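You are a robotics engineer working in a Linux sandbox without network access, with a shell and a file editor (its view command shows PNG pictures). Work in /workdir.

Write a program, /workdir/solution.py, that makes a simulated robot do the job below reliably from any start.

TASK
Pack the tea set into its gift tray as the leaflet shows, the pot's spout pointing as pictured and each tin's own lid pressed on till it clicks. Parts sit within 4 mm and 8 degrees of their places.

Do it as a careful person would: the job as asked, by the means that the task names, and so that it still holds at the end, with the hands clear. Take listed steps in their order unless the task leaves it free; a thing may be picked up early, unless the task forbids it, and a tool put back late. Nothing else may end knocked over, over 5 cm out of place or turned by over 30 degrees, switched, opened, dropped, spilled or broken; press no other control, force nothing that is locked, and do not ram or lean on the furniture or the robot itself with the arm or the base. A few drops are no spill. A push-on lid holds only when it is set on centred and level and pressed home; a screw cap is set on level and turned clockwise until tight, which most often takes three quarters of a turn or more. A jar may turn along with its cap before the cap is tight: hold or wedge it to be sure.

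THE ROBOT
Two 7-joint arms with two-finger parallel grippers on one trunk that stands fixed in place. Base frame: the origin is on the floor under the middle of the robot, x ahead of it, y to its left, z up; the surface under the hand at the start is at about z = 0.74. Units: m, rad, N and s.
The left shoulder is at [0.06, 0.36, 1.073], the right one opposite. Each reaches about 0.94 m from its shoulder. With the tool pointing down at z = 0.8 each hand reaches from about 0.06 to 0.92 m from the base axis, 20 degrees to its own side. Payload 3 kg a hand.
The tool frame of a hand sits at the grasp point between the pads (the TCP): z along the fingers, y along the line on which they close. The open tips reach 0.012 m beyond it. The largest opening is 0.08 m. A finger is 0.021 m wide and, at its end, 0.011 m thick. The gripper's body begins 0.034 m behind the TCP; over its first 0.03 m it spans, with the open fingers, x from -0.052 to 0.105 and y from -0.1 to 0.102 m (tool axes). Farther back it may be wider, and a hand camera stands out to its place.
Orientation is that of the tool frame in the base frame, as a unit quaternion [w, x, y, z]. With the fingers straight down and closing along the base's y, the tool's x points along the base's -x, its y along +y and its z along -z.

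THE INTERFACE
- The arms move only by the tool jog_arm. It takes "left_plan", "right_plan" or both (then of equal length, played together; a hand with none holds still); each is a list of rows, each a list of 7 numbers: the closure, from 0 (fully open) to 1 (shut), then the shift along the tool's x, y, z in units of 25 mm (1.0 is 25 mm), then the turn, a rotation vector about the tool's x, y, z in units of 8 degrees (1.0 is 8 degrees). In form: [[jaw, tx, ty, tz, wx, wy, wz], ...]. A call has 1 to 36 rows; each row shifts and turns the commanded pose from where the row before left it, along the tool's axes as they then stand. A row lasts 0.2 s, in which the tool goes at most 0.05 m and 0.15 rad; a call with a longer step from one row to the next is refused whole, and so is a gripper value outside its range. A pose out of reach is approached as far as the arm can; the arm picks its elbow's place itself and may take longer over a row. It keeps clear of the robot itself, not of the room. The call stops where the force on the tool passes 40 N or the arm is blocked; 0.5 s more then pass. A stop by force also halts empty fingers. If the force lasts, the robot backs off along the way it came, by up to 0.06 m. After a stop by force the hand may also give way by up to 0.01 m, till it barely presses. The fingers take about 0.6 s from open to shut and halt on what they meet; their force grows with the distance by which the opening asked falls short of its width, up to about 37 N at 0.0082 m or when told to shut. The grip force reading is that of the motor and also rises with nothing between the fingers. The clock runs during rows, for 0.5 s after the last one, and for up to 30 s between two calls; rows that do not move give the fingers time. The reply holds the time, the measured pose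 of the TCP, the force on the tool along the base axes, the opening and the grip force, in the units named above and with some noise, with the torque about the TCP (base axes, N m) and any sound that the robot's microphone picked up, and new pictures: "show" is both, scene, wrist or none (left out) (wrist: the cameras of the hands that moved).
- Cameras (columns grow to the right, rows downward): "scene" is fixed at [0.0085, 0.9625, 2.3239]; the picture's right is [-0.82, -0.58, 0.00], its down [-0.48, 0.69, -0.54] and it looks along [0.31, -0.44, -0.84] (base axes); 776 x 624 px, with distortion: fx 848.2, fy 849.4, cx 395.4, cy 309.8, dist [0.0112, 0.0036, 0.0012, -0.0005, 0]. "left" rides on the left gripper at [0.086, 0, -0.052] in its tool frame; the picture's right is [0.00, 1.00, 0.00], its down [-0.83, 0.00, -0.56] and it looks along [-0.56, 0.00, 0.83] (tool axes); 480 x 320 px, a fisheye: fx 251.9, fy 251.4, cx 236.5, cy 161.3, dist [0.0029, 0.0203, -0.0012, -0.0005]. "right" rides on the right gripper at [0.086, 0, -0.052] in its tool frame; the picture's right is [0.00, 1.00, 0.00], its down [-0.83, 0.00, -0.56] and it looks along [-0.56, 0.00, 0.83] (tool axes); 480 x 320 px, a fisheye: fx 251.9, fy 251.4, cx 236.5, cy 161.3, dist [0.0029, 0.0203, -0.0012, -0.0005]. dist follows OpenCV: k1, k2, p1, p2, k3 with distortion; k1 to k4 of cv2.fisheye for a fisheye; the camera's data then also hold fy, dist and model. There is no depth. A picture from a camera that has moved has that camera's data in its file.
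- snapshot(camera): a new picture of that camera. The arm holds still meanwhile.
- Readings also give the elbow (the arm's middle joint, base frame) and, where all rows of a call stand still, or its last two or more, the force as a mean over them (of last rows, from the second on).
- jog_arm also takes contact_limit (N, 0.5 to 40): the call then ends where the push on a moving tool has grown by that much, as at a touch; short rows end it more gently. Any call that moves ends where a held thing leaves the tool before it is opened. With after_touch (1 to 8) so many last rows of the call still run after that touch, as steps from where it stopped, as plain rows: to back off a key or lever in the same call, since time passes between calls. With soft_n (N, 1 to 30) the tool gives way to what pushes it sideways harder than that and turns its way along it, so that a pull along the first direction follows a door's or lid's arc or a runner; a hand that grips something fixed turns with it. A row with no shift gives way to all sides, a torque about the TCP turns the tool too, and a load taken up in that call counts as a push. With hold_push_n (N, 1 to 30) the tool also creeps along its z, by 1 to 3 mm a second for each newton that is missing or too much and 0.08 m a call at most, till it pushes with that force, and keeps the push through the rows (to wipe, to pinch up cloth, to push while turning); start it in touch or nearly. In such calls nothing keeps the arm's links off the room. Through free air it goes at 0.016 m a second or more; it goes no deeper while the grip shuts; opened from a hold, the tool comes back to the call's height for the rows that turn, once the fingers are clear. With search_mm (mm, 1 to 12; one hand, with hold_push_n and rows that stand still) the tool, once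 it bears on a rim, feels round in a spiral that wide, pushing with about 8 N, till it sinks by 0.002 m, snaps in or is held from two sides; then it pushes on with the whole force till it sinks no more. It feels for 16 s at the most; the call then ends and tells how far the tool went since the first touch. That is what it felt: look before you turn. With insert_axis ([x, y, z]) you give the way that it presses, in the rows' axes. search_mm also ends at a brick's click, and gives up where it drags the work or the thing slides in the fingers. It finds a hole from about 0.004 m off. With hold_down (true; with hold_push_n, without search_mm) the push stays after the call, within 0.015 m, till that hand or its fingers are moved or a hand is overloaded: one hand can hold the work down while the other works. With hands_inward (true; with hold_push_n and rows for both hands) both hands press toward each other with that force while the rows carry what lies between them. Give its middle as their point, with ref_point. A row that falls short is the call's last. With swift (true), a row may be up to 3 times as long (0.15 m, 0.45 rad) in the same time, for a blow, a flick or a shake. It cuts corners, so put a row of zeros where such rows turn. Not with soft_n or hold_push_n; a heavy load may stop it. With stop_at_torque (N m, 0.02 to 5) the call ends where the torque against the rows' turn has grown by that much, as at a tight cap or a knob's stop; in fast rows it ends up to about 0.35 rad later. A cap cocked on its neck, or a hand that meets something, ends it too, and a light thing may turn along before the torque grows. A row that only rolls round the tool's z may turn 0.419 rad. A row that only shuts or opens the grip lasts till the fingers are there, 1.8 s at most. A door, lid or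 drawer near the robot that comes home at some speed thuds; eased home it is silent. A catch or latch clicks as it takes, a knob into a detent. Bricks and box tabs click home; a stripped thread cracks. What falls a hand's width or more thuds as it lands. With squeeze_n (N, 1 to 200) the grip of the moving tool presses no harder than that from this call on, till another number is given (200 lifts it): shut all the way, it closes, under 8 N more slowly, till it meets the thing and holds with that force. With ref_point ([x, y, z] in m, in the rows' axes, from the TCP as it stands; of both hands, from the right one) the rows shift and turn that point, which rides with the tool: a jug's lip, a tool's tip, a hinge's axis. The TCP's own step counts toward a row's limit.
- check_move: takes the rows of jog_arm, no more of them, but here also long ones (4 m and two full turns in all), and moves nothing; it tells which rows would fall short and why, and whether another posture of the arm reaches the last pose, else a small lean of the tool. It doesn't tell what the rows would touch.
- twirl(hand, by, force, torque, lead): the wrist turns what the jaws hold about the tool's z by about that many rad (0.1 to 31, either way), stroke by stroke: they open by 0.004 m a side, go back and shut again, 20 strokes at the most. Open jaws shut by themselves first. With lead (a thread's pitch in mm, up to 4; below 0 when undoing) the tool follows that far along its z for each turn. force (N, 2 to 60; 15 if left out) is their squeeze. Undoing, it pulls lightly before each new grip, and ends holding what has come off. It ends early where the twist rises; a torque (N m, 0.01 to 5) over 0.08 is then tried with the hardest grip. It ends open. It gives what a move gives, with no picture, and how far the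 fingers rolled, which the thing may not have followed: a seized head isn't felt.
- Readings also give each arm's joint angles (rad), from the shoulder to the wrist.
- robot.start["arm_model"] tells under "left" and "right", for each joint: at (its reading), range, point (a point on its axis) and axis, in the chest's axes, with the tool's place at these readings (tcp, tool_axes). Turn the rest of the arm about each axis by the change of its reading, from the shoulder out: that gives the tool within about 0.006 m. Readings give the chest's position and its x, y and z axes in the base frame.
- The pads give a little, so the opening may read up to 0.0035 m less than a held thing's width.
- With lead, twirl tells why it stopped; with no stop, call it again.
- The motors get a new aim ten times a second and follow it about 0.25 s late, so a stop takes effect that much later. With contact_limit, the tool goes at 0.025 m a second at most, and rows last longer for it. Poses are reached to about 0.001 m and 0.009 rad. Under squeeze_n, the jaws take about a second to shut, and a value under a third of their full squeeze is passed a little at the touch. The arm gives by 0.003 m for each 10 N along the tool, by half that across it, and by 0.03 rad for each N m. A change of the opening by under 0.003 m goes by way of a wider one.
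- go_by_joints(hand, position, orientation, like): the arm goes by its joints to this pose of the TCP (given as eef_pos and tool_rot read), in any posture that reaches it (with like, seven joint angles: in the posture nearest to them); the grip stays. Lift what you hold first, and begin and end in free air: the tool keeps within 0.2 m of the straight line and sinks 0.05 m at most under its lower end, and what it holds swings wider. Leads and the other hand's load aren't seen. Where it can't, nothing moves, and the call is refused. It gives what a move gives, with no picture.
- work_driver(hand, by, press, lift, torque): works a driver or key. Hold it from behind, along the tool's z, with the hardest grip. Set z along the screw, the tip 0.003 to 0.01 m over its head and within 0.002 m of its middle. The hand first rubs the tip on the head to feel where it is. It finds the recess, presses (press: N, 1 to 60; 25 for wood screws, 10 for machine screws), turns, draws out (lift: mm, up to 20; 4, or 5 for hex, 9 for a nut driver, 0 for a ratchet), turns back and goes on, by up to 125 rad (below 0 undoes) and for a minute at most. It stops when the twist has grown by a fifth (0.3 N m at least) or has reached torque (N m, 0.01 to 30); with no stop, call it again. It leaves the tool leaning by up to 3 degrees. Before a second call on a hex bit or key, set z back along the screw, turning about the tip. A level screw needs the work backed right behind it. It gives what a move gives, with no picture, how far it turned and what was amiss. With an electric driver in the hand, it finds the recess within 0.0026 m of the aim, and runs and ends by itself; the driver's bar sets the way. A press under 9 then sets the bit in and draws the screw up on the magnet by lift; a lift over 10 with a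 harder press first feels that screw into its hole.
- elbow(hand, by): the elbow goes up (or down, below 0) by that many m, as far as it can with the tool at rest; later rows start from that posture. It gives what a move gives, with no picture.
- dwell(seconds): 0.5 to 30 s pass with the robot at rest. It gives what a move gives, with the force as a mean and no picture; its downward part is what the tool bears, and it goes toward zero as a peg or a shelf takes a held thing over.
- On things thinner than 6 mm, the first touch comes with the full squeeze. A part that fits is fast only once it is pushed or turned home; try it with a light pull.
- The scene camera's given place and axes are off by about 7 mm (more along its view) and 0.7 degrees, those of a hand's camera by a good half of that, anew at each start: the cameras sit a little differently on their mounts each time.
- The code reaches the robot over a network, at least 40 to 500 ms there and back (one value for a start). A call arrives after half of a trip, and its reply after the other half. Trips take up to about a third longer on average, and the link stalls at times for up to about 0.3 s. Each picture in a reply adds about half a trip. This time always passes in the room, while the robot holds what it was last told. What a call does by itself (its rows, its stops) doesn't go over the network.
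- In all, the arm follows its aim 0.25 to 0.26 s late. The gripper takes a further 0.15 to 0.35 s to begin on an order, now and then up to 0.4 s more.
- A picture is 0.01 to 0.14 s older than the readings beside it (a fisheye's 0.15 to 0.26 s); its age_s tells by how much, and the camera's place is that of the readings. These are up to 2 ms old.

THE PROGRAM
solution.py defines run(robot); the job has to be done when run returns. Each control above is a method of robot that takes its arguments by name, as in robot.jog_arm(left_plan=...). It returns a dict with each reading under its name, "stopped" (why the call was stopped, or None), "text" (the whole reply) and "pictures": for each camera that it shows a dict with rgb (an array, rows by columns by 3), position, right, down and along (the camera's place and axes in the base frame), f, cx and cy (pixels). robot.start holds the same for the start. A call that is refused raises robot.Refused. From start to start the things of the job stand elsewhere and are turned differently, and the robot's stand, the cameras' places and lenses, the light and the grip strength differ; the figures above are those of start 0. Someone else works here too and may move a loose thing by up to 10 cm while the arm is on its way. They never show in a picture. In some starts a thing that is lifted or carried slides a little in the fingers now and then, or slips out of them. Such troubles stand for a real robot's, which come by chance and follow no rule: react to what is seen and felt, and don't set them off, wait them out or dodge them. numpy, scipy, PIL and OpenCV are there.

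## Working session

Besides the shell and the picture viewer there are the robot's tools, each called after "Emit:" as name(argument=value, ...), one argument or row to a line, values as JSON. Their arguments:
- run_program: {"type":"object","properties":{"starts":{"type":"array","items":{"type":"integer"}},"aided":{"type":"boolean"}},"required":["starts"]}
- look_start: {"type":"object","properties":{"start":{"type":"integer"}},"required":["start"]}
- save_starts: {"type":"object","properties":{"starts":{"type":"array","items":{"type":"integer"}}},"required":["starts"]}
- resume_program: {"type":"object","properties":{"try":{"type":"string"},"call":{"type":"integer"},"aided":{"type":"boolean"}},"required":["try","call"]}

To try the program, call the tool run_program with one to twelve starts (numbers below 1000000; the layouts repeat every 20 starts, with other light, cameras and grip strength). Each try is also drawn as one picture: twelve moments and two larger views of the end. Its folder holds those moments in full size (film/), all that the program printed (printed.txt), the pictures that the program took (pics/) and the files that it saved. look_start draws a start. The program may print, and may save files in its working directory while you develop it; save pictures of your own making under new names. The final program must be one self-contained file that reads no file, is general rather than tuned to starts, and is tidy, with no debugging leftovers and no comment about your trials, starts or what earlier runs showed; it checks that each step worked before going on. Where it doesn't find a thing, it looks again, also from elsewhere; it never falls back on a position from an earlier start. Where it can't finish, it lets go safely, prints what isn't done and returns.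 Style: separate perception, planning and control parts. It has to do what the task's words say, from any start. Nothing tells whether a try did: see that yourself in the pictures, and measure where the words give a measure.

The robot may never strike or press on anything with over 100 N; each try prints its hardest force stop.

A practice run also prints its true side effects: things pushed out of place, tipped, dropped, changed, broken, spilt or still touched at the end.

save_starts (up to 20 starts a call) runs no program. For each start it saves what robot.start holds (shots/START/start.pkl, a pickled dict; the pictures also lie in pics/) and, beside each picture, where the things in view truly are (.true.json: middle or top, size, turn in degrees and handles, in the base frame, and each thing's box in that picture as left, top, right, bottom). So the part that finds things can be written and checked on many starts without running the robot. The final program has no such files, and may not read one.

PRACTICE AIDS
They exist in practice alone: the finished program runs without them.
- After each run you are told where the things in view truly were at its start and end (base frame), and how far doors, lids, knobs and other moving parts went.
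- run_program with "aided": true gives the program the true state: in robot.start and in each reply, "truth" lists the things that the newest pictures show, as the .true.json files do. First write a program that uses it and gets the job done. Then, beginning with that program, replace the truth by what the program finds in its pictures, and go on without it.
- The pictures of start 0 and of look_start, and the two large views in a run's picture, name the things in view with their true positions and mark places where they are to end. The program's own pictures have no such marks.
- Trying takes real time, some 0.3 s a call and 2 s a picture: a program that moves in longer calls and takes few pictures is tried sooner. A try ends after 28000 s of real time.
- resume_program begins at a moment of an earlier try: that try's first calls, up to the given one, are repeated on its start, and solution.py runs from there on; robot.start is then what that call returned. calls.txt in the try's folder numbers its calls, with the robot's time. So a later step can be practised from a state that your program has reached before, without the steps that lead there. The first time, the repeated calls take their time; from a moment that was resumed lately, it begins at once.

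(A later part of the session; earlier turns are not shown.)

View /workdir/v/a.png

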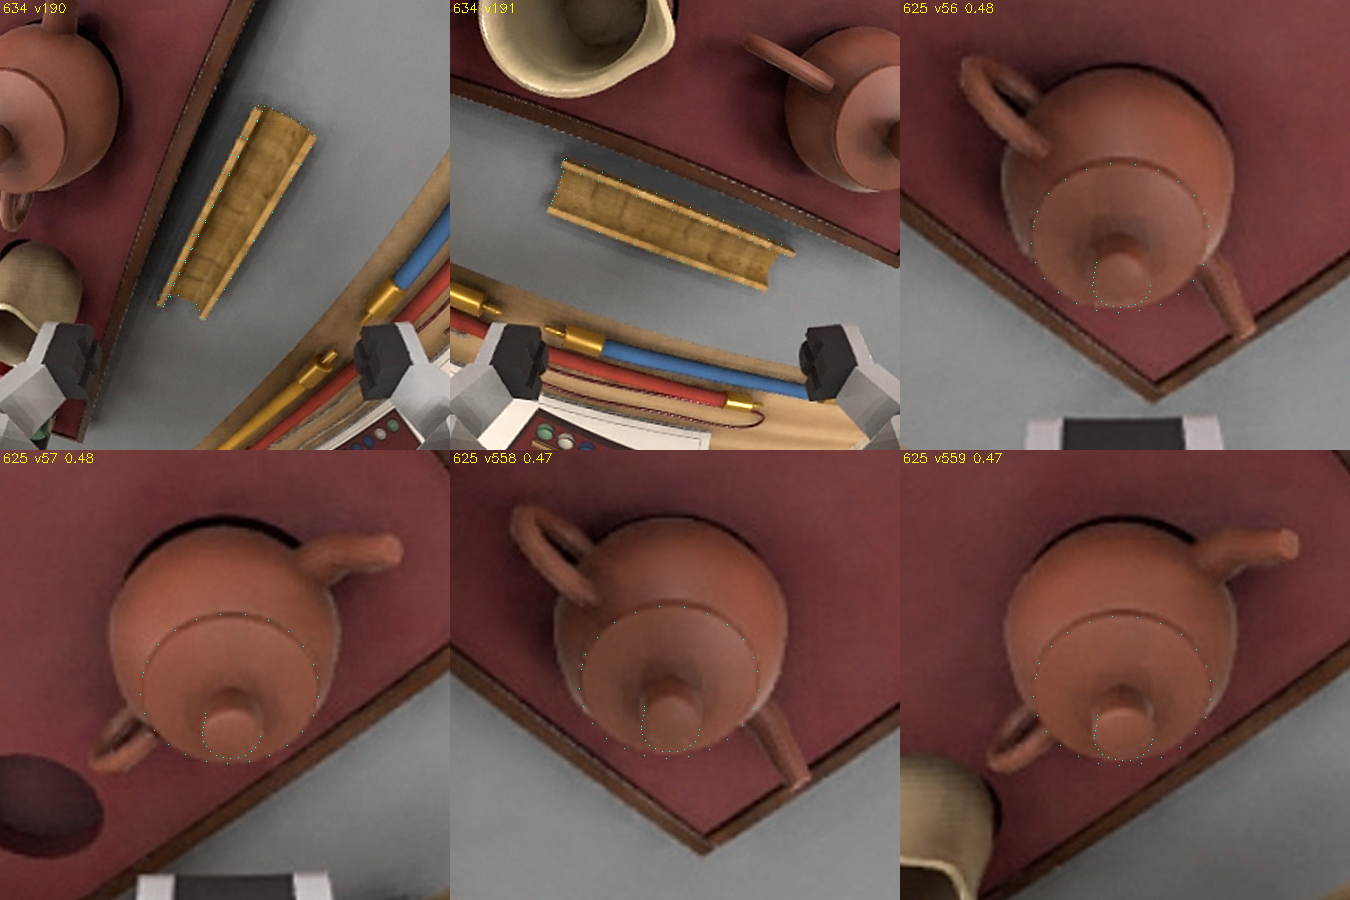

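```bash
cd /workdir && wc -l src/* && cat src/55_moves.py
```

```text
    94 src/00_head.py
    74 src/15_colour.py
   180 src/20_shapes.py
    73 src/25_set.py
   178 src/30_view.py
   138 src/33_tray.py
   290 src/35_fit.py
    42 src/37_leaflet.py
   281 src/40_scene.py
   114 src/50_kin.py
    72 src/52_room.py
   313 src/55_moves.py
   256 src/70_arm.py
   172 src/80_scout.py
   288 src/85_job.py
  2565 total


# ======================================================================================
# Planning: moves
# ======================================================================================

MOST_LEAN, PRESSING_LEAN = 62, 25  # degrees of the fingers from straight down: at all, and to press a lid on
MOST_ROLL = 13  # degrees of the closing line from level
FINGER_GAP = 3 * MM  # the least by which each open finger stands off a part
HALF_FINGER = 11.5 * MM
TIPS, FINGER_LENGTH = 12.5 * MM, 43.5 * MM  # how far the fingers reach beyond the TCP, and beyond the palm
HAND_CORNERS = corners_of(np.r_[PALM_BOXES, finger_boxes(0)]).reshape(-1, 3)


@dataclass
class Move:
    """One hand takes a part and sets it down at the target pose."""
    part: Part
    hand: str
    held: np.ndarray  # the part's pose in the tool frame
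    width: float
    gaps: tuple  # how far each finger stands off, when taking and when leaving
    target: np.ndarray
    final: bool  # whether the target is the part's place in the tray

    @property
    def snaps(self):
        """Whether the move is to end with the click of a lid."""
        return self.final and self.part.clicks


def slant_costs(ups, most_lean=MOST_LEAN):
    """For upward directions in tool axes: a cost for the hand's lean and its closing line's; infinite past bounds."""
    lean = np.degrees(np.arccos(np.clip(-ups[..., 2], -1, 1)))
    roll = np.degrees(np.arcsin(np.clip(abs(ups[..., 1]), 0, 1)))
    return np.where((lean < most_lean) & (roll < MOST_ROLL), lean / 12 + roll / 3, np.inf)


def room_costs(room):
    return np.where(room > 0, np.interp(room, (2, 4, 6, 10), (3, 1.2, 0.5, 0)), np.inf)


def reach_costs(body, tools):
    """A cost that grows as a joint nears its limit, at the poses or on the way down to them."""
    spare = body.solve(np.r_[tools, pose_of(position=0.06 * UP) @ tools]).reshape(2, -1).min(0)
    return np.where(spare > 0.04, np.interp(spare, (0.04, 0.15, 0.4), (4, 1.5, 0)), np.inf)


def repeat_costs(tools, failed):
    """A cost for each likeness to a tool pose that has failed."""
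    return sum(1.5 * np.exp(-((tools - pose)[:, :3] ** 2 @ (3, 3, 3, 1000)).sum(1)) for pose in failed)


def grasp_attitudes(shape, pose):
    """Tool axes, in the shape's frame, that close across its axis, and those that close along it."""
    tilted = tilt_of(pose) > 3
    level = heading_of(np.cross(UP, pose[2, :3])) % 10 if tilted else 0
    headings = (0, 180) if shape.long else np.arange(0, 360, 10) + level
    pitches = np.arange(-180, 180, 5) if tilted else (0, -10, 10, -20, 20, -30, 30, 45)
    across = Rotation.from_euler("ZY", list(itertools.product(headings, pitches)), degrees=True).as_matrix() @ DOWN
    ends = list(itertools.product(headings, (-90, 90)))
    along = Rotation.from_euler("ZX", ends, degrees=True).as_matrix() @ DOWN
    return [rotations[np.isfinite(slant_costs(pose[2, :3] @ rotations))] for rotations in (across, along)]


def widest_passed(x, y, past, ups):
    """How far aside the points lie that the fingers pass on their way straight down, for each of some grasps.

    The points are in tool axes, with 'past' telling how far the tips end beyond them; 'ups' is the upright.
    """
    x_first, y_first = x + past * (ups[:, :1] / ups[:, 2:]), y + past * (ups[:, 1:2] / ups[:, 2:])
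    passed = (past > 0) & (np.minimum(x, x_first) < HALF_FINGER) & (np.maximum(x, x_first) > -HALF_FINGER)
    return (np.maximum(abs(y), abs(y_first)) * passed).max(1)


def in_tool_axes(points, rotations):
    """The points' x, y and z for each of some attitudes of the tool."""
    return np.moveaxis(points.astype(np.float32) @ rotations.astype(np.float32), -1, 0)


def firm_grasps(shape, pose):
    """The grasps that suit a shape at that pose: tool poses in the shape's frame, their widths and their costs."""
    across, along = grasp_attitudes(shape, pose)
    kinds = [(across, *grip) for grip in shape.grips] + [(along, shape.height / 2, 5 * MM)] * shape.is_tin
    tools, widths, costs = [], [], []
    for rank, (rotations, height, depth) in enumerate(kinds):
        x, y, z = in_tool_axes(shape.cloud - height * UP, rotations)
        past = TIPS - depth - z
        swept = (abs(x) < HALF_FINGER) & (past > 0)
        bearing = swept & (abs(x) < 6 * MM) & (abs(z) < 4 * MM)
        near, far = (y * swept).max(1), (-y * swept).max(1)
        good = ((np.maximum(near, far) < (abs(y) * bearing).max(1) + 1.5 * MM) & (abs(near - far) < 1.5 * MM)
                & (past.max(1) < FINGER_LENGTH) & (near + far < OPENING - 4 * FINGER_GAP)
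                & (widest_passed(x, y, past, pose[2, :3] @ rotations) < near + 5 * MM))
        tools += [pose_of(rotation, height * UP - depth * rotation[:, 2]) for rotation in rotations[good]]
        widths.append((near + far)[good])
        costs.append(rank + abs(rotations[good, 2, 0]))
    return np.reshape(tools, (-1, 4, 4)), np.concatenate(widths), np.concatenate(costs)


def first_touch(x, y, past):
    """Where a pad closing from +y meets points: its y, the touch's x and 'past', and the steepness of the flank."""
    reach = np.where((abs(x) < HALF_FINGER) & (past > 0), y, -1)
    side = reach.max(1)
    touched = reach > side[:, None] - 0.7 * MM
    flank = np.where((abs(x) < HALF_FINGER + 5 * MM) & (past > -5 * MM), y, -1).max(1) - side
    return side, np.c_[(x * touched).sum(1), (past * touched).sum(1)] / touched.sum(1)[:, None], flank / (5 * MM)


def pinches(shape, pose):
    """Grasps from all round above that hold by friction alone, for a part that lies too awkwardly for a firm one."""
    headings = heading_of(pose[:3, 0]) + (np.array([0, 180]) if shape.long else np.arange(0, 360, 12))
    angles = list(itertools.product(headings, range(-60, 61, 12), (0, -10, 10)))
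    rotations = pose[:3, :3].T @ Rotation.from_euler("ZYX", angles, degrees=True).as_matrix() @ DOWN
    rotations = rotations[np.isfinite(slant_costs(pose[2, :3] @ rotations))]
    across, y, z = in_tool_axes(shape.cloud - shape.centre, rotations)
    tools, widths, costs = [], [], []
    asides = (0, -15, 15, -30, 30) if shape.long else (0, -7, 7)
    for aside, depth in MM * np.array(list(itertools.product(asides, (3, 8, 14)))):
        x, past = across - aside, TIPS - depth - z
        (near, one, steep), (far, other, also_steep) = first_touch(x, y, past), first_touch(x, -y, past)
        width, middle = near + far, (near - far) / 2
        slope = np.max([steep, also_steep, np.linalg.norm(one - other, axis=1) / np.maximum(width, MM)], axis=0)
        good = ((slope < 0.45) & (np.maximum(one, other)[:, 1] < 19 * MM) & (past.max(1) < FINGER_LENGTH)
                & (width > 9 * MM) & (width < OPENING - 4 * FINGER_GAP)
                & (widest_passed(x, y - middle[:, None], past, pose[2, :3] @ rotations) < width / 2 + 5 * MM))
        tools += [pose_of(rotation, shape.centre + rotation @ (aside, offset, -depth))
                  for rotation, offset in zip(rotations[good], middle[good])]
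        widths.append(width[good])
        costs.append(10 * slope[good] + (abs(aside) + depth) / (5 * MM))
    return np.reshape(tools, (-1, 4, 4)), np.concatenate(widths), np.concatenate(costs)


def stances_of(part, all_round):
    """The rotations in which to set a part down, with their costs: upright, or at least more nearly so.

    From a slight lean a part rights itself. It leans the way it does now, or any way if 'all_round'.
    """
    tilt = tilt_of(part.pose)
    slight = [lean for lean in (12, 24, 36) if lean < 0.8 * part.shape.tipping]
    steep = [lean for lean in (60, 90, 100) if 35 < tilt - lean < 2 * MOST_LEAN - 10]
    axes = [unit(np.cross(UP, part.pose[2, :3]))] if 1 < tilt < 170 else radial(np.arange(0, 360, 60))
    if all_round:
        leans = [*itertools.product(radial(np.arange(0, 360, 30)), slight), *itertools.product(axes, steep)]
    else:
        leans = itertools.product(axes, [lean for lean in slight if 35 < tilt - lean < 2 * MOST_LEAN] + steep)
    return [(np.eye(3), 0)] + [(turn(axis, -lean), lean / (2.5 if all_round else 5)) for axis, lean in leans]


def distinct(poses):
    """The indices of the different poses, and for each pose its number among those."""
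    keys = poses[:, :3].round(4).reshape(-1, 12) @ np.sqrt(np.arange(2, 14))
    return np.unique(keys.round(9), return_index=True, return_inverse=True)[1:]


class Planner:
    """Chooses the next move: straight into the tray if it can, else by way of a free spot on the board."""

    def __init__(self, scene, bodies):
        self.scene, self.bodies = scene, bodies
        self.hand = None  # the one that is out over the table
        self.carried = None  # the move whose part is in that hand
        self.failed = {hand: [] for hand in bodies}  # tool poses of moves that came to nothing

    def takes(self, part, terrain, grasps_of=firm_grasps):
        """The grasps for which there is room and reach where the part lies, with their widths, costs and margins."""
        if self.carried:
            return [np.array([value]) for value in (inverse(self.carried.held), self.carried.width, 0, 2)]
        grasps, widths, costs = grasps_of(part.shape, part.pose)
        sag = (part.cloud[:, 2] - self.scene.ground(part.cloud)).min()
        sag = 0 if self.scene.on_tray(part) else np.clip(sag, -3 * MM, 3 * MM)
        tools = shifted(part.pose, -sag * UP) @ grasps
        room = terrain.room(tools, widths + 2 * FINGER_GAP)
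        costs = costs + slant_costs(tools[:, 2, :3]) + room_costs(room)
        usable = room > 0
        if usable.any():
            usable[usable] = np.any([np.isfinite(reach_costs(body, tools[usable])) for body in self.bodies.values()], 0)
        return [values[usable] for values in (grasps, widths, costs, room)]

    def pairings(self, part, grasps, costs, targets, penalties, final):
        """Indices of targets and of grasps that keep the hand above the board, and their costs; the cheapest first."""
        levels, which = np.unique(targets[:, 2].round(6), axis=0, return_inverse=True)
        rows = levels @ grasps
        slants = slant_costs(rows[..., :3], PRESSING_LEAN if final and part.clicks else MOST_LEAN)
        lowest = np.min([rows @ np.r_[corner, 1] for corner in HAND_CORNERS], axis=0)
        slants[lowest < self.scene.board_top + MM] = np.inf
        least = np.full(len(levels), np.inf)
        np.minimum.at(least, which, penalties)
        best = (costs[:, None] + slants + least).min(1)
        kept = np.argsort(best)[:min(np.isfinite(best).sum(), 3_000_000 // len(targets))]
        fronts = grasps[kept, :3, 0]
        facings = (fronts @ part.pose[:3, :3].T)[..., None] * fronts[:, None]
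        alike = targets[:, :3, :3].reshape(-1, 9) @ facings.reshape(-1, 9).T  # 1 if the hand need not turn
        pairs = (costs[kept] + slants[kept].T)[which] + penalties[:, None] + 0.2 * (1 - alike)
        order = np.flatnonzero(np.isfinite(pairs))
        order = order[np.argsort(pairs.flat[order])[:30000]]
        target, grasp = np.unravel_index(order, pairs.shape)
        return target, kept[grasp], pairs.flat[order]

    def best_move(self, part, targets, penalties, final, grasps_of=firm_grasps):
        """The cheapest pairing of a grasp and a target for which there is room and reach at both ends."""
        terrain = Terrain(self.scene, self.scene.known(but=[part]))
        grasps, widths, costs, rooms = self.takes(part, terrain, grasps_of)
        if not len(grasps) or not len(targets):
            return None
        pairings = self.pairings(part, grasps, costs, targets, penalties, final)
        for first in range(0, len(pairings[0]), 3000):
            target, grasp, total = (values[first:first + 3000] for values in pairings)
            leaving = targets[target] @ grasps[grasp]
            index, back = distinct(leaving)
            room = terrain.room(leaving[index], widths[grasp][index] + 2 * FINGER_GAP)[back]
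            total = total + room_costs(room)
            fitting = np.argsort(total)[:(room > 0).sum()]
            for group in np.split(fitting, [300]):
                hand, best = self.best_reach(part.pose @ grasps[grasp[group]], leaving[group], total[group])
                if hand:
                    k = group[best]
                    gaps = [FINGER_GAP + (margin - 2) * MM / 2 for margin in (rooms[grasp[k]], room[k])]
                    held, width = inverse(grasps[grasp[k]]), widths[grasp[k]]
                    return Move(part, hand, held, width, gaps, targets[target[k]], final)
        return None

    def best_reach(self, taking, leaving, costs):
        """The hand and the index of the pair of tool poses that cost least with reach counted in, or Nones."""
        best, least = (None, None), np.inf
        if len(costs):
            tools = np.r_[taking, leaving]
            index, back = distinct(tools)
            for hand in [self.hand] if self.carried else HANDS:
                extra = reach_costs(self.bodies[hand], tools[index]) + repeat_costs(tools[index], self.failed[hand])
                total = costs + extra[back].reshape(2, -1).sum(0) + 0.8 * (hand != self.hand)
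                if total.min() < least:
                    best, least = (hand, total.argmin()), total.min()
        return best

    def into_tray(self, part):
        goal = self.scene.goal(part)
        if any(overlapping(Solid(part.shape, goal), other) for other in self.scene.known(but=[part, part.base])):
            return None
        targets = np.array([spun(goal, angle) for angle in range(0, 360, part.shape.period or 10)])
        return self.best_move(part, targets, np.zeros(len(targets)), final=True)

    def free_spots(self, part, terrain, shun):
        """Places on the board that have room, and that a hand which can pack the part reaches; with their costs."""
        scene, plan = self.scene, self.scene.plan
        heights = terrain.heights[2]
        level = abs(heights - scene.board_top) < MM
        inset, clear = (cv2.distanceTransform(mask.astype(np.uint8), cv2.DIST_L2, 3) * plan.cell
                        for mask in (level, heights < scene.board_top + MM))
        goal = scene.goal(part)[:3, 3]
        costs = 50 * np.clip(0.08 - clear, 0, None) + 3 * np.linalg.norm(plan.xy - goal[:2], axis=-1)
        costs[inset < part.shape.cloud[:, 1].max() + 12 * MM] = np.inf
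        for point in shun:
            costs += 60 * np.clip(0.12 - np.linalg.norm(plan.xy - point[:2], axis=-1), 0, None)
        packers = [body for body in self.bodies.values() if body.reaches(goal + 0.03 * UP, (0, 15, 30))]
        spots = []
        while len(spots) < 20 and np.isfinite(costs.min()):
            cost, spot = costs.min(), np.r_[plan.xy.reshape(-1, 2)[costs.argmin()], scene.board_top]
            costs[np.linalg.norm(plan.xy - spot[:2], axis=-1) < 0.035] = np.inf
            if any(body.reaches(spot + 0.03 * UP) for body in packers):
                spots.append((spot, cost))
        return spots

    def onto_board(self, part, shun=()):
        """A move that leaves a part at a free spot: more nearly upright if it can, else as it lies."""
        options = [(firm_grasps, stances_of(part, False), shun), (pinches, stances_of(part, True), shun)]
        if tilt_of(part.pose) > 30:
            as_it_lies = [(part.pose[:3, :3], 0)], [*shun, part.middle]
            options += [(firm_grasps, *as_it_lies), (pinches, *as_it_lies)]
        return next(filter(None, (self.to_free_spot(part, *option) for option in options)), None)

    def to_free_spot(self, part, grasps_of, stances, shun):
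        scene, shape = self.scene, part.shape
        terrain = Terrain(scene, scene.known(but=[part]))
        wanted = heading_of(scene.goal(part)[:3, 0])
        spare = 4 * MM if self.carried else 0  # the fingers may reach past a part that has slid in them
        spots, targets, penalties = self.free_spots(part, terrain, shun), [], []
        for (stance, penalty), angle in itertools.product(stances, range(-180, 180, 20)):
            rotation = turn("z", wanted + angle) @ stance
            points = (shape.cloud - shape.centre) @ rotation.T
            for spot, cost in spots:
                if abs(terrain.heights[10][scene.plan.index(spot + points[:150])] - scene.board_top).max() < MM:
                    targets.append(placed(shape, rotation, spot + (spare - points[:, 2].min()) * UP))
                    penalties.append(cost + penalty + abs(wrapped(angle, shape.period or 1)) / 90)
        return self.best_move(part, np.array(targets), np.array(penalties), False, grasps_of)

    def hemmed_in_by(self, part):
        """A part beside the tray that could hardly be taken once this one is packed, if there is one."""
        packed = [other for other in self.scene.known(but=[part]) if not self.scene.astray(other)]
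        goal = self.scene.goal(part)
        for other in self.scene.around(goal[:3, 3], [part, *packed], 0.16):
            coming = Solid(part.shape, shifted(goal, 8 * MM * unit(other.middle - goal[:3, 3]) + 3 * MM * UP))
            before, after = Terrain(self.scene, packed), Terrain(self.scene, [*packed, coming])
            if not len(self.takes(other, after)[0]) and len(self.takes(other, before)[0]):
                return other
        return None

    def next_move(self, part):
        """The move that brings a part nearer to being packed, which may be to clear another out of its way."""
        scene = self.scene
        places = scene.goal(part)[:3, 3], part.middle
        later = self.hemmed_in_by(part)
        move = later and self.onto_board(later, shun=[places[0], later.middle]) or self.into_tray(part)
        neighbours = [other for place in places for other in scene.around(place, [part], 0.11) if scene.astray(other)]
        neighbours.sort(key=lambda other: min(np.linalg.norm(other.middle - place) for place in places))
        upright = tilt_of(part.pose) < 10
        if move is None and not any(scene.on_tray(other) for other in neighbours):
            move = self.onto_board(part, shun=[part.middle] if upright else [])
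        if not upright:  # it may be wedged against a packed part
            neighbours += [other for other in scene.around(part.middle, [part], 0.045) if not scene.covered(other)]
        for other in neighbours:
            move = move or self.onto_board(other, shun=places)
        return move
```

```bash
cd /workdir && cat src/80_scout.py src/40_scene.py
```

```text
# ======================================================================================
# Control: looking around
# ======================================================================================

class Scout:
    """Takes the hand cameras to where they can tell what the scene still lacks."""

    def __init__(self, rig):
        self.rig, self.scene = rig, None

    def survey(self):
        """Finds the tray, calibrates both cameras on it, and finds everything around it."""
        rig = self.rig
        rig.use("left")
        tray, views = self.find_tray([(0.5, y, TRAY_TOP) for y in (0.25, 0.0, 0.5, -0.25)], range(0, 360, 3))
        centre = tray[:3, 3] + (0.08, -0.04, 0)
        for hand in HANDS:
            rig.use(hand)
            own = self.calibrate(tray) + self.scan(centre, (0.23, 0.55), 0.27, [hand])
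            fit_tray(own, self.scene.tray, (5, 3, 2, 2, 1.5), calibrate=True)  # the mount's roll needs views far apart
            views += own
        scene = self.scene
        scene.track_tray(views)
        scene.find_board(views)
        scene.find_leaflet(views)
        self.find(views, centre, (0.36, 0.66))
        scene.map_clutter(views)
        self.search_table()
        return scene

    def find_tray(self, lookouts, headings):
        """Looks down at one place after another till the tray shows; returns its pose and the views."""
        views = []
        for point in lookouts:
            views += filter(None, [self.rig.look_at(np.array(point), 0.41, 0, 15)])
            tray = spot_tray(views, headings) if len(views) > 1 else None
            if tray is not None:
                tray, share = fit_tray(views, tray, (10, 6, 4, 3))
                if share > 0.3:
                    return tray, views
        raise Setback("the tray is nowhere to be seen")

    def calibrate(self, tray):
        """Measures how the camera of the hand in use sits on its mount, from views of the tray from all round."""
        arm = self.rig.arm
        side = arm.body.side
        point = tray[:3, 3] + (0, 0.08 * side, 0)
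        views, share = [], 0
        for looks in (((0.18, 0, -5), (0.22, 60, 10), (0.24, -60, 25), (0.2, -125, 5)),
                      ((0.25, -90, 10), (0.2, -30, 0), (0.25, 30, 20))):
            for distance, heading, pitch in looks:
                views += filter(None, [self.rig.look_at(point, distance, heading * side, pitch)])
            if len(views) > 2:
                tray, share = fit_tray(views, tray, (14, 10, 7, 5, 3, 2, 2, 1.5), calibrate=True)
            if share > 0.7:
                arm.camera.grey = board_grey(views, tray)
                self.scene = self.rig.scene = self.scene or Scene(tray)
                return views
        raise Setback(f"the {arm.hand} camera could not be calibrated")

    def nearer_hand(self, point):
        return "left" if point[1] > self.scene.tray[1, 3] - 0.04 else "right"

    def scan(self, centre, half_size, height, hands=HANDS):
        """Views that cover a region from that height."""
        counts = np.maximum(np.round(2 * np.array(half_size) / (height * np.array([0.9, 0.7]))), (1, 2)).astype(int)
        xs, ys = (centre[i] + half_size[i] * ((2 * np.arange(n) + 1) / n - 1) for i, n in enumerate(counts))
        points = [np.array([x, y, self.scene.board_top]) for i, x in enumerate(xs) for y in ys[::(-1) ** i]]
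        views = []
        for hand in sorted(hands, key=lambda hand: hand not in self.rig.out):
            for point in (point for point in points if self.nearer_hand(point) == hand):
                self.rig.use(hand)
                views += filter(None, [self.rig.look_at(point, height / 0.95, 0, 15)])
        if not views:
            raise OutOfReach(f"no camera gets a view of the place at {centre[:2].round(2)}")
        return views

    def close_views(self, point, hand=None):
        """Two close views of a point from different sides."""
        hand = hand or self.nearer_hand(point)
        views = []
        for hand in (hand, *(other for other in HANDS if other != hand)):
            arm = self.rig.use(hand)
            bearing = arm.body.bearing(point)
            first = 1 if arm.body.roll(arm.pose) > bearing else -1
            for side in (first, -first):
                tries = (self.rig.look_at(point, 0.16, bearing + side * heading, 0) for heading in (45, 90, 20))
                views += itertools.islice(filter(None, tries), 1)
            if len(views) > 1:
                break
        return views

    def find(self, views, centre, half_size):
        """Finds the missing parts in a region: plain cases in the given views, the others from close by."""
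        scene = self.scene
        leads = [(scene.fit_upright(shape, place, views), place)
                 for shape, place in scene.leads(views, centre, half_size, 4)]
        scene.assign([fit for fit, _ in leads], scene.SURE)
        doubtful, visited = [], []
        for lead, place in sorted(leads, key=lambda lead: -lead[0].score):
            lacking = sum(part.shape is lead.shape for part in scene.missing())
            rivals = sum(fit.shape is lead.shape and fit.score > max(0.5, 2 * lead.score) for fit in doubtful)
            fresh = all(np.linalg.norm(place - earlier) > 0.03 for earlier in visited)
            if lacking > rivals and fresh and not scene.around(place, radius=0.02):
                visited.append(place)
                close = self.close_views(np.r_[place, scene.ground(place) + 0.015])
                spots = scene.leads(close, place, 0.04, 1) if close else []
                fits = [scene.examine(shape, spot, close) for shape, spot in spots]
                scene.assign(fits, scene.SURE)
                doubtful += fits
        scene.assign(doubtful, scene.LIKELY)

    def search_table(self):
        """Looks for what is missing: for a lid on its own pot or tin, and then closely all over the table."""
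        scene = self.scene
        for lid in [part for part in scene.missing() if part.base and part.base.packed]:
            place = scene.goal(lid)[:3, 3]
            if views := self.close_views(place):
                scene.assign([scene.examine(lid.shape, place, views)], scene.CLEAR)
        centre, half_size = scene.tray[:3, 3] + (0.08, -0.04, 0), (0.3, 0.65)
        if scene.missing():
            self.find(self.scan(centre, half_size, 0.21), centre, half_size)

    def look_around(self, place):
        """Checks on everything round about a place, and looks for what has gone: there, and then everywhere."""
        scene = self.scene
        views = self.scan(place, (0.12, 0.12), 0.22)
        if within(scene.tray, TRAY_HALF + 0.03, place) and not scene.track_tray(views):
            self.follow_tray()
        for part in scene.around(place):
            scene.review(part, views, thorough=False)
        self.find(views, place, 0.18)
        scene.map_clutter(views)
        self.search_table()

    def inspect(self, part, hand=None):
        """Measures a part from close by and checks on its neighbours; returns the views."""
        scene, place, known = self.scene, part.middle, len(self.scene.known())
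        views = self.close_views(place, hand)
        if not views:
            raise OutOfReach(f"no camera gets near the {part.name}")
        if scene.on_tray(part):
            scene.track_tray(views)
        for other in [part, *scene.around(place, but=[part], radius=0.11)]:
            if not other.packed or other is part:
                scene.review(other, views, thorough=other is part)
        if len(scene.known()) < known:
            self.look_around(place)
            raise Setback("things have been moved")
        scene.map_clutter(views)
        return views

    def follow_tray(self):
        """Finds the tray again after it was moved."""
        old = self.scene.tray
        lookouts = [old[:3, 3] + (0, y, 0) for y in (0.1, -0.1, 0.3, -0.3)]
        tray, views = self.find_tray(lookouts, heading_of(old[:3, 0]) + np.arange(-90, 90, 3))
        self.scene.move_tray(shifted(tray, (old - tray)[2, 3] * UP))
        self.scene.track_tray(views)

    def check_tray(self):
        """Goes over the tray from close by, to see that all that was packed still sits in its place."""
        scene = self.scene
        for x in (0.12, 0, -0.12):
            views = self.close_views(apply(scene.tray, np.array([x, 0, 0.01])))
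            if views and not scene.track_tray(views):
                self.follow_tray()
            for part in scene.known():
                if part.packed and abs(apply(inverse(scene.tray), part.middle)[0] - x) < 0.06:
                    scene.review(part, views, thorough=False)


# ======================================================================================
# Perception: the scene as a whole
# ======================================================================================

def overlapping(a, b):
    """Whether two solids claim the same room."""
    if np.linalg.norm(a.middle - b.middle) > a.shape.reach + b.shape.reach:
        return False
    shares = []
    for one, other in ((a, b), (b, a)):
        hull = other.shape.hull
        local = apply(inverse(other.pose), one.cloud[:200])
        shares.append(((local @ hull[:, :3].T + hull[:, 3]).max(1) < 0).mean())
    return max(shares) > 0.15


class Scene:
    """What is known of the table: the tray, the board, the clutter and the parts."""

    SURE, CLEAR, LIKELY = 0.66, 0.58, 0.40  # scores

    def __init__(self, tray):
        self.tray = tray
        self.parts = leaflet_parts()
        self.board, self.board_half = tray, TRAY_HALF
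        self.plan = Plan(tray[:3, 3] + (0.12, 0, 0), np.array([0.45, 0.75]), 2 * MM)
        self.colourful = np.zeros(self.plan.shape, bool)
        self.leaflet = np.zeros(self.plan.shape, bool)

    @property
    def board_top(self):
        return self.tray[2, 3] - TRAY_THICKNESS

    @property
    def table_top(self):
        return self.board_top - BOARD_THICKNESS

    def known(self, but=()):
        return [part for part in self.parts if part.pose is not None and part not in but]

    def missing(self):
        return [part for part in self.parts if part.pose is None]

    def around(self, point, but=(), radius=0.13):
        return [part for part in self.known(but) if np.linalg.norm(part.middle[:2] - point[:2]) < radius]

    def goal(self, part):
        if part.base is None:
            return self.tray @ part.seat
        goal = self.goal(part.base) @ part.seat
        return shifted(goal, (part.base.middle - goal[:3, 3]) * (1, 1, 0)) if part.base.packed else goal

    def seated(self, part, pose):
        """Whether a part at that pose sits in its place, with room to spare within the task's bounds."""
        miss = inverse(self.goal(part)) @ pose
        turned = abs(wrapped(heading_of(miss[:3, 0]), part.shape.period)) if part.shape.period else 0
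        shift = apply(miss, part.shape.centre) - part.shape.centre
        on_rim = part.shape.long and abs(miss[2, 0]) > np.radians(1.8)
        return (np.hypot(*shift[:2]) < 3.6 * MM and abs(shift[2]) < 3 * MM and tilt_of(miss) < 6 and turned < 5.5
                and not on_rim)

    def join(self, lid):
        """From its click on, a lid and its base are one part."""
        lid.base.shape, lid.packed = lid.joined, True
        self.parts.remove(lid)

    def unpack(self, part):
        for other in self.parts:
            other.packed &= part not in (other, other.base)

    def covered(self, part):
        """Whether a loose lid is packed on a part."""
        return any(lid.packed and lid.base is part for lid in self.parts)

    def astray(self, part):
        """Whether a part is neither packed nor nearly in its place."""
        return not part.packed and np.linalg.norm((self.goal(part) - part.pose)[:3, 3]) > 6 * MM

    def on_tray(self, part):
        return bool(within(self.tray, TRAY_HALF, part.middle))

    def ground(self, points):
        """The height of the table, the board or the tray's top under each point."""
        return np.where(within(self.tray, TRAY_HALF, points), self.tray[2, 3],
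                        np.where(within(self.board, self.board_half, points), self.board_top, self.table_top))

    def floors(self, place, but=()):
        """The heights at which a part may rest near a place: on the ground, in a pocket or on a packed part."""
        floors = [float(self.ground(place))]
        for other in self.parts:
            if other.base is None and np.linalg.norm(self.goal(other)[:2, 3] - place[:2]) < 0.018:
                taken = other.packed and other not in but
                floors.append(other.cloud[:, 2].max() - 6.5 * MM if taken else self.goal(other)[2, 3])
        return floors

    def footing(self, cloud):
        """A factor that falls from 1 as points sink deeper into the ground than anything could."""
        lowest = np.min([self.ground(cloud + 6 * MM * side) for side in radial(np.arange(0, 360, 90))], axis=0)
        sunk = lowest - POCKET_DEPTH * within(self.tray, TRAY_HALF, cloud) - cloud[:, 2]
        return np.interp(sunk.max(), (3.5 * MM, 8 * MM), (1, 0.5))

    def squared(self, part):
        """The pose in which a part would stand squarely on the nearest floor, or None if it is far from that."""
        floor = min(self.floors(part.middle, but=[part]), key=lambda floor: abs(floor - part.pose[2, 3]))
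        if tilt_of(part.pose) < 10 and abs(floor - part.pose[2, 3]) < 5 * MM:
            return pose_of(swing(part.pose[:3, 2], UP) @ part.pose[:3, :3], (*part.middle[:2], floor))
        return None

    def clutter(self):
        """The heights of the other things on the table, taken to rise steeply from their outlines."""
        heights = 0
        for mask, highest in ((self.colourful, 0.04), (self.leaflet, 0.26)):
            depth = cv2.distanceTransform(mask.astype(np.uint8), cv2.DIST_L2, 3) * self.plan.cell
            heights = np.maximum(heights, mask * np.minimum(4 * MM + 1.5 * depth, highest))
        return heights

    def find_board(self, views):
        plan = Plan(self.tray[:3, 3], np.array([0.36, 0.63]), 3 * MM)
        colours, _ = colour_map(plan, views, self.board_top, ["board"])
        grey = cv2.morphologyEx((colours[0] > 0.4).astype(np.uint8), cv2.MORPH_OPEN, np.ones((5, 5)))
        labels, _ = ndimage.label(grey | within(self.tray, TRAY_HALF + 0.015, plan.xy))
        board = labels == labels[plan.index(self.tray[:3, 3])]
        (x, y), size, heading = cv2.minAreaRect(plan.xy[board].astype(np.float32))
        self.board = pose_of(turn("z", heading), (x, y, self.board_top))
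        self.board_half = np.array(size) / 2 + plan.cell / 2

    def find_leaflet(self, views):
        """Takes the large patch behind the board that is not the table's wood for the standing leaflet."""
        colours, weight = colour_map(self.plan, views, self.table_top, ["wood"])
        behind = (within(shifted(self.tray, self.tray[:3, 1] * 0.5), (0.35, 0.35), self.plan.xy)
                  & ~within(self.board, self.board_half + 0.06, self.plan.xy))
        patch = ndimage.binary_opening(behind & ((weight < 0.1) | (colours[0] < 0.4)), np.ones((15, 15)))
        self.leaflet = ndimage.binary_fill_holes(patch)

    def map_clutter(self, views):
        """Marks what is colourful and no known part, wherever the views show the table well."""
        masks = []
        for view in views:
            mask = np.ones(view.clear.shape, np.uint8)
            for solid in self.known():
                outline = cv2.convexHull(view.project(solid.cloud[:300]).astype(np.int32))
                cv2.fillConvexPoly(mask, outline, 0)
                cv2.polylines(mask, [outline], True, 0, int(7 * view.focal[0] * MM / (view.eye - solid.middle)[2]))
            masks.append(mask)
        dull = ("board", "wood", "black", "brown", "cream", "white", "steel")
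        colours, weight = colour_map(self.plan, views, self.table_top + 5 * MM, dull, masks)
        seen = weight > 0.25
        colourful = ndimage.binary_opening(seen & (colours.sum(0) < 0.5), np.ones((3, 3)))
        self.colourful = np.where(seen, colourful, self.colourful) & ~within(self.tray, TRAY_HALF + 0.025, self.plan.xy)
        for part in self.known():
            self.colourful[self.plan.index(part.cloud)] = False

    def track_tray(self, views):
        """Updates the poses of the tray and all that is packed in it; tells whether it is about where it was."""
        tray, share = fit_tray(views, self.tray, (10, 7, 5, 3, 2, 2), self.known(), firmness=100)
        if share > 0.45:
            self.move_tray(tray)
        return share > 0.45

    def move_tray(self, tray):
        for part in self.parts:
            if part.packed:
                part.pose = tray @ inverse(self.tray) @ part.pose
        self.tray = tray

    def leads(self, views, centre, half_size, count):
        """The shapes of the missing parts, each with the free places in a region where its colours gather."""
        plan = Plan(centre, np.broadcast_to(half_size, 2), 3 * MM)
        colours, _ = colour_map(plan, views, self.board_top + 0.016)
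        leads = []
        for shape in dict.fromkeys(part.shape for part in self.missing()):
            places = [place for place in likely_places(shape, plan, colours, 4 * count)
                      if not self.around(place, radius=0.016) and not self.leaflet[self.plan.index(place)]]
            leads += [(shape, place) for place in places[:count]]
        return leads

    def hiders(self, point, but=()):
        return [*self.around(point, but), Felt(self.tray)]

    def fit_upright(self, shape, place, views):
        ground = float(self.ground(place))
        views = best_views(views, np.r_[place[:2], ground + 0.015], 4)
        if not views:
            return Solid(shape)
        return resolve(shape, place, views, ground, "upright", self.hiders(place), self.footing)

    def examine(self, shape, place, views, but=()):
        """The best pose of a shape near a place, whether it stands, leans or lies there."""
        floors, others = self.floors(place, but), self.hiders(place, but)

        def in_stance(stance):
            return best_of([resolve(shape, place, views, floor, stance, others, self.footing) for floor in floors])

        best = in_stance("upright")
        for stance, needed in (("leaning", 0.25 < best.score < 0.9), ("lying", best.score < self.SURE)):
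            fit = in_stance(stance) if needed else best
            if fit.score > best.score + 0.02 and tilt_of(fit.pose) > 6:
                best = fit
        return best

    def refit(self, part, pose, views, prior):
        """A part fitted anew, from a pose that is nearly right."""
        others = self.hiders(part.middle, but=[part])
        pose = fit_shape(part.shape, pose, views, (4, 3, 2, 1.5, 1.5), prior, others)
        pose = with_features(part.shape, pose, views, others)
        if part.shape.shows_spin:
            pose = fit_shape(part.shape, pose, views, (2, 1.5), prior, others)
        return Solid(part.shape, pose, agreement(part.shape, pose, views, others))

    def refit_standing(self, part, views, shift):
        """The same on the premise that it stands squarely, within about that shift (mm) of its known place."""
        pose = self.squared(part)
        if pose is None:
            return Solid(part.shape)
        return self.refit(part, pose, views, leeway(part.shape, pose, (shift, shift, 0.1), 0.1))

    def remeasure(self, part, views):
        """A part that has hardly moved, taken to stand squarely unless it clearly fits better otherwise."""
        square = self.refit_standing(part, views, 5)
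        if square.pose is not None and self.covered(part):
            return square  # under its lid, a pot hardly shows a tilt; the lid does
        loose = self.refit(part, part.pose, views, leeway(part.shape, part.pose, 5, 6))
        return loose if square.pose is None or loose.score > square.score + 0.05 else square

    def review(self, part, views, thorough):
        """Updates a part's pose from close views, or forgets it if they show that it has gone."""
        views = best_views(views, part.middle, 3)
        if len(views) < 2 and not thorough:
            return
        fit = self.remeasure(part, views)
        if thorough or fit.score < self.LIKELY:
            fresh = self.examine(part.shape, part.middle, views, but=[part])
            swung = 0 if fresh.pose is None else angle_between(fresh.pose[:3, 2], fit.pose[:3, 2])
            if part.clicks and swung > 90:  # a tin's lid looks much the same from either side
                fresh.pose = flipped(part.shape, fresh.pose)
            if fresh.score > fit.score + (0.08 if swung > 6 else 0.02):
                fit = fresh
            if part.clicks:
                fit.pose = right_way_up(fit, views)
        part.pose, part.score = fit.pose if fit.score > 0.8 * self.LIKELY else None, fit.score
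        if part.packed and (part.pose is None or not self.seated(part, part.pose)):
            self.unpack(part)

    def shows(self, view, part):
        """How well one view bears a part's pose out."""
        return agreement(part.shape, part.pose, [view], self.hiders(part.middle, but=[part]))

    def fit_held(self, part, view):
        """The pose of a part in the fingers: much as it was gripped, or else slid down or swung between the pads."""
        def fitted(pose, reaches, prior, trust):
            pose = fit_shape(shape, pose, [view], reaches, prior, others)
            return Solid(shape, pose, trust * agreement(shape, pose, [view], others))

        shape, others = part.shape, self.around(part.middle, but=[part])
        firm = leeway(shape, part.pose, (0.5, 0.7, 0.4), (0.6, 1.3), view.tool[:3, :3], spin=3.5)
        fits = [fitted(part.pose, (2, 2, 1.5, 1.5), firm, 1.0)]
        closing = view.tool[:3, 1]
        level = unit(np.cross(closing, UP))
        axes = np.c_[level, closing, np.cross(level, closing)]
        for degrees in (0, -10, 10, -20, 20):
            for drop in (0, 4, 8, 12):
                start = shifted(fits[0].pose, -drop * MM * UP)
                start = nudged(start, np.r_[0, 0, 0, np.radians(degrees) * closing], view.tool[:3, 3])
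                loose = leeway(shape, start, (1, 0.2, 2), (0.7, 3), axes, spin=2)
                fits.append(fitted(start, (4, 3, 2, 1.5), loose, 0.85 - abs(degrees) / 200))
            if best_of(fits).score > 0.45:
                break
        best = best_of(fits)
        return Solid(shape, with_labels(shape, best.pose, [view], others), best.score)

    def assign(self, fits, least):
        """Gives the best of the fits to missing parts of their shapes; only a lid and its base may share room."""
        for fit in sorted(fits, key=lambda fit: -fit.score):
            twins = [part for part in self.missing() if part.shape is fit.shape]
            if twins and fit.score > least:
                part = min(twins, key=lambda part: np.linalg.norm(self.goal(part)[:3, 3] - fit.middle))
                touched = [other for other in self.known() if overlapping(fit, other)]
                if all(fit.score > self.CLEAR and (other is part.base or other.base is part) for other in touched):
                    part.pose, part.score = fit.pose, fit.score
```

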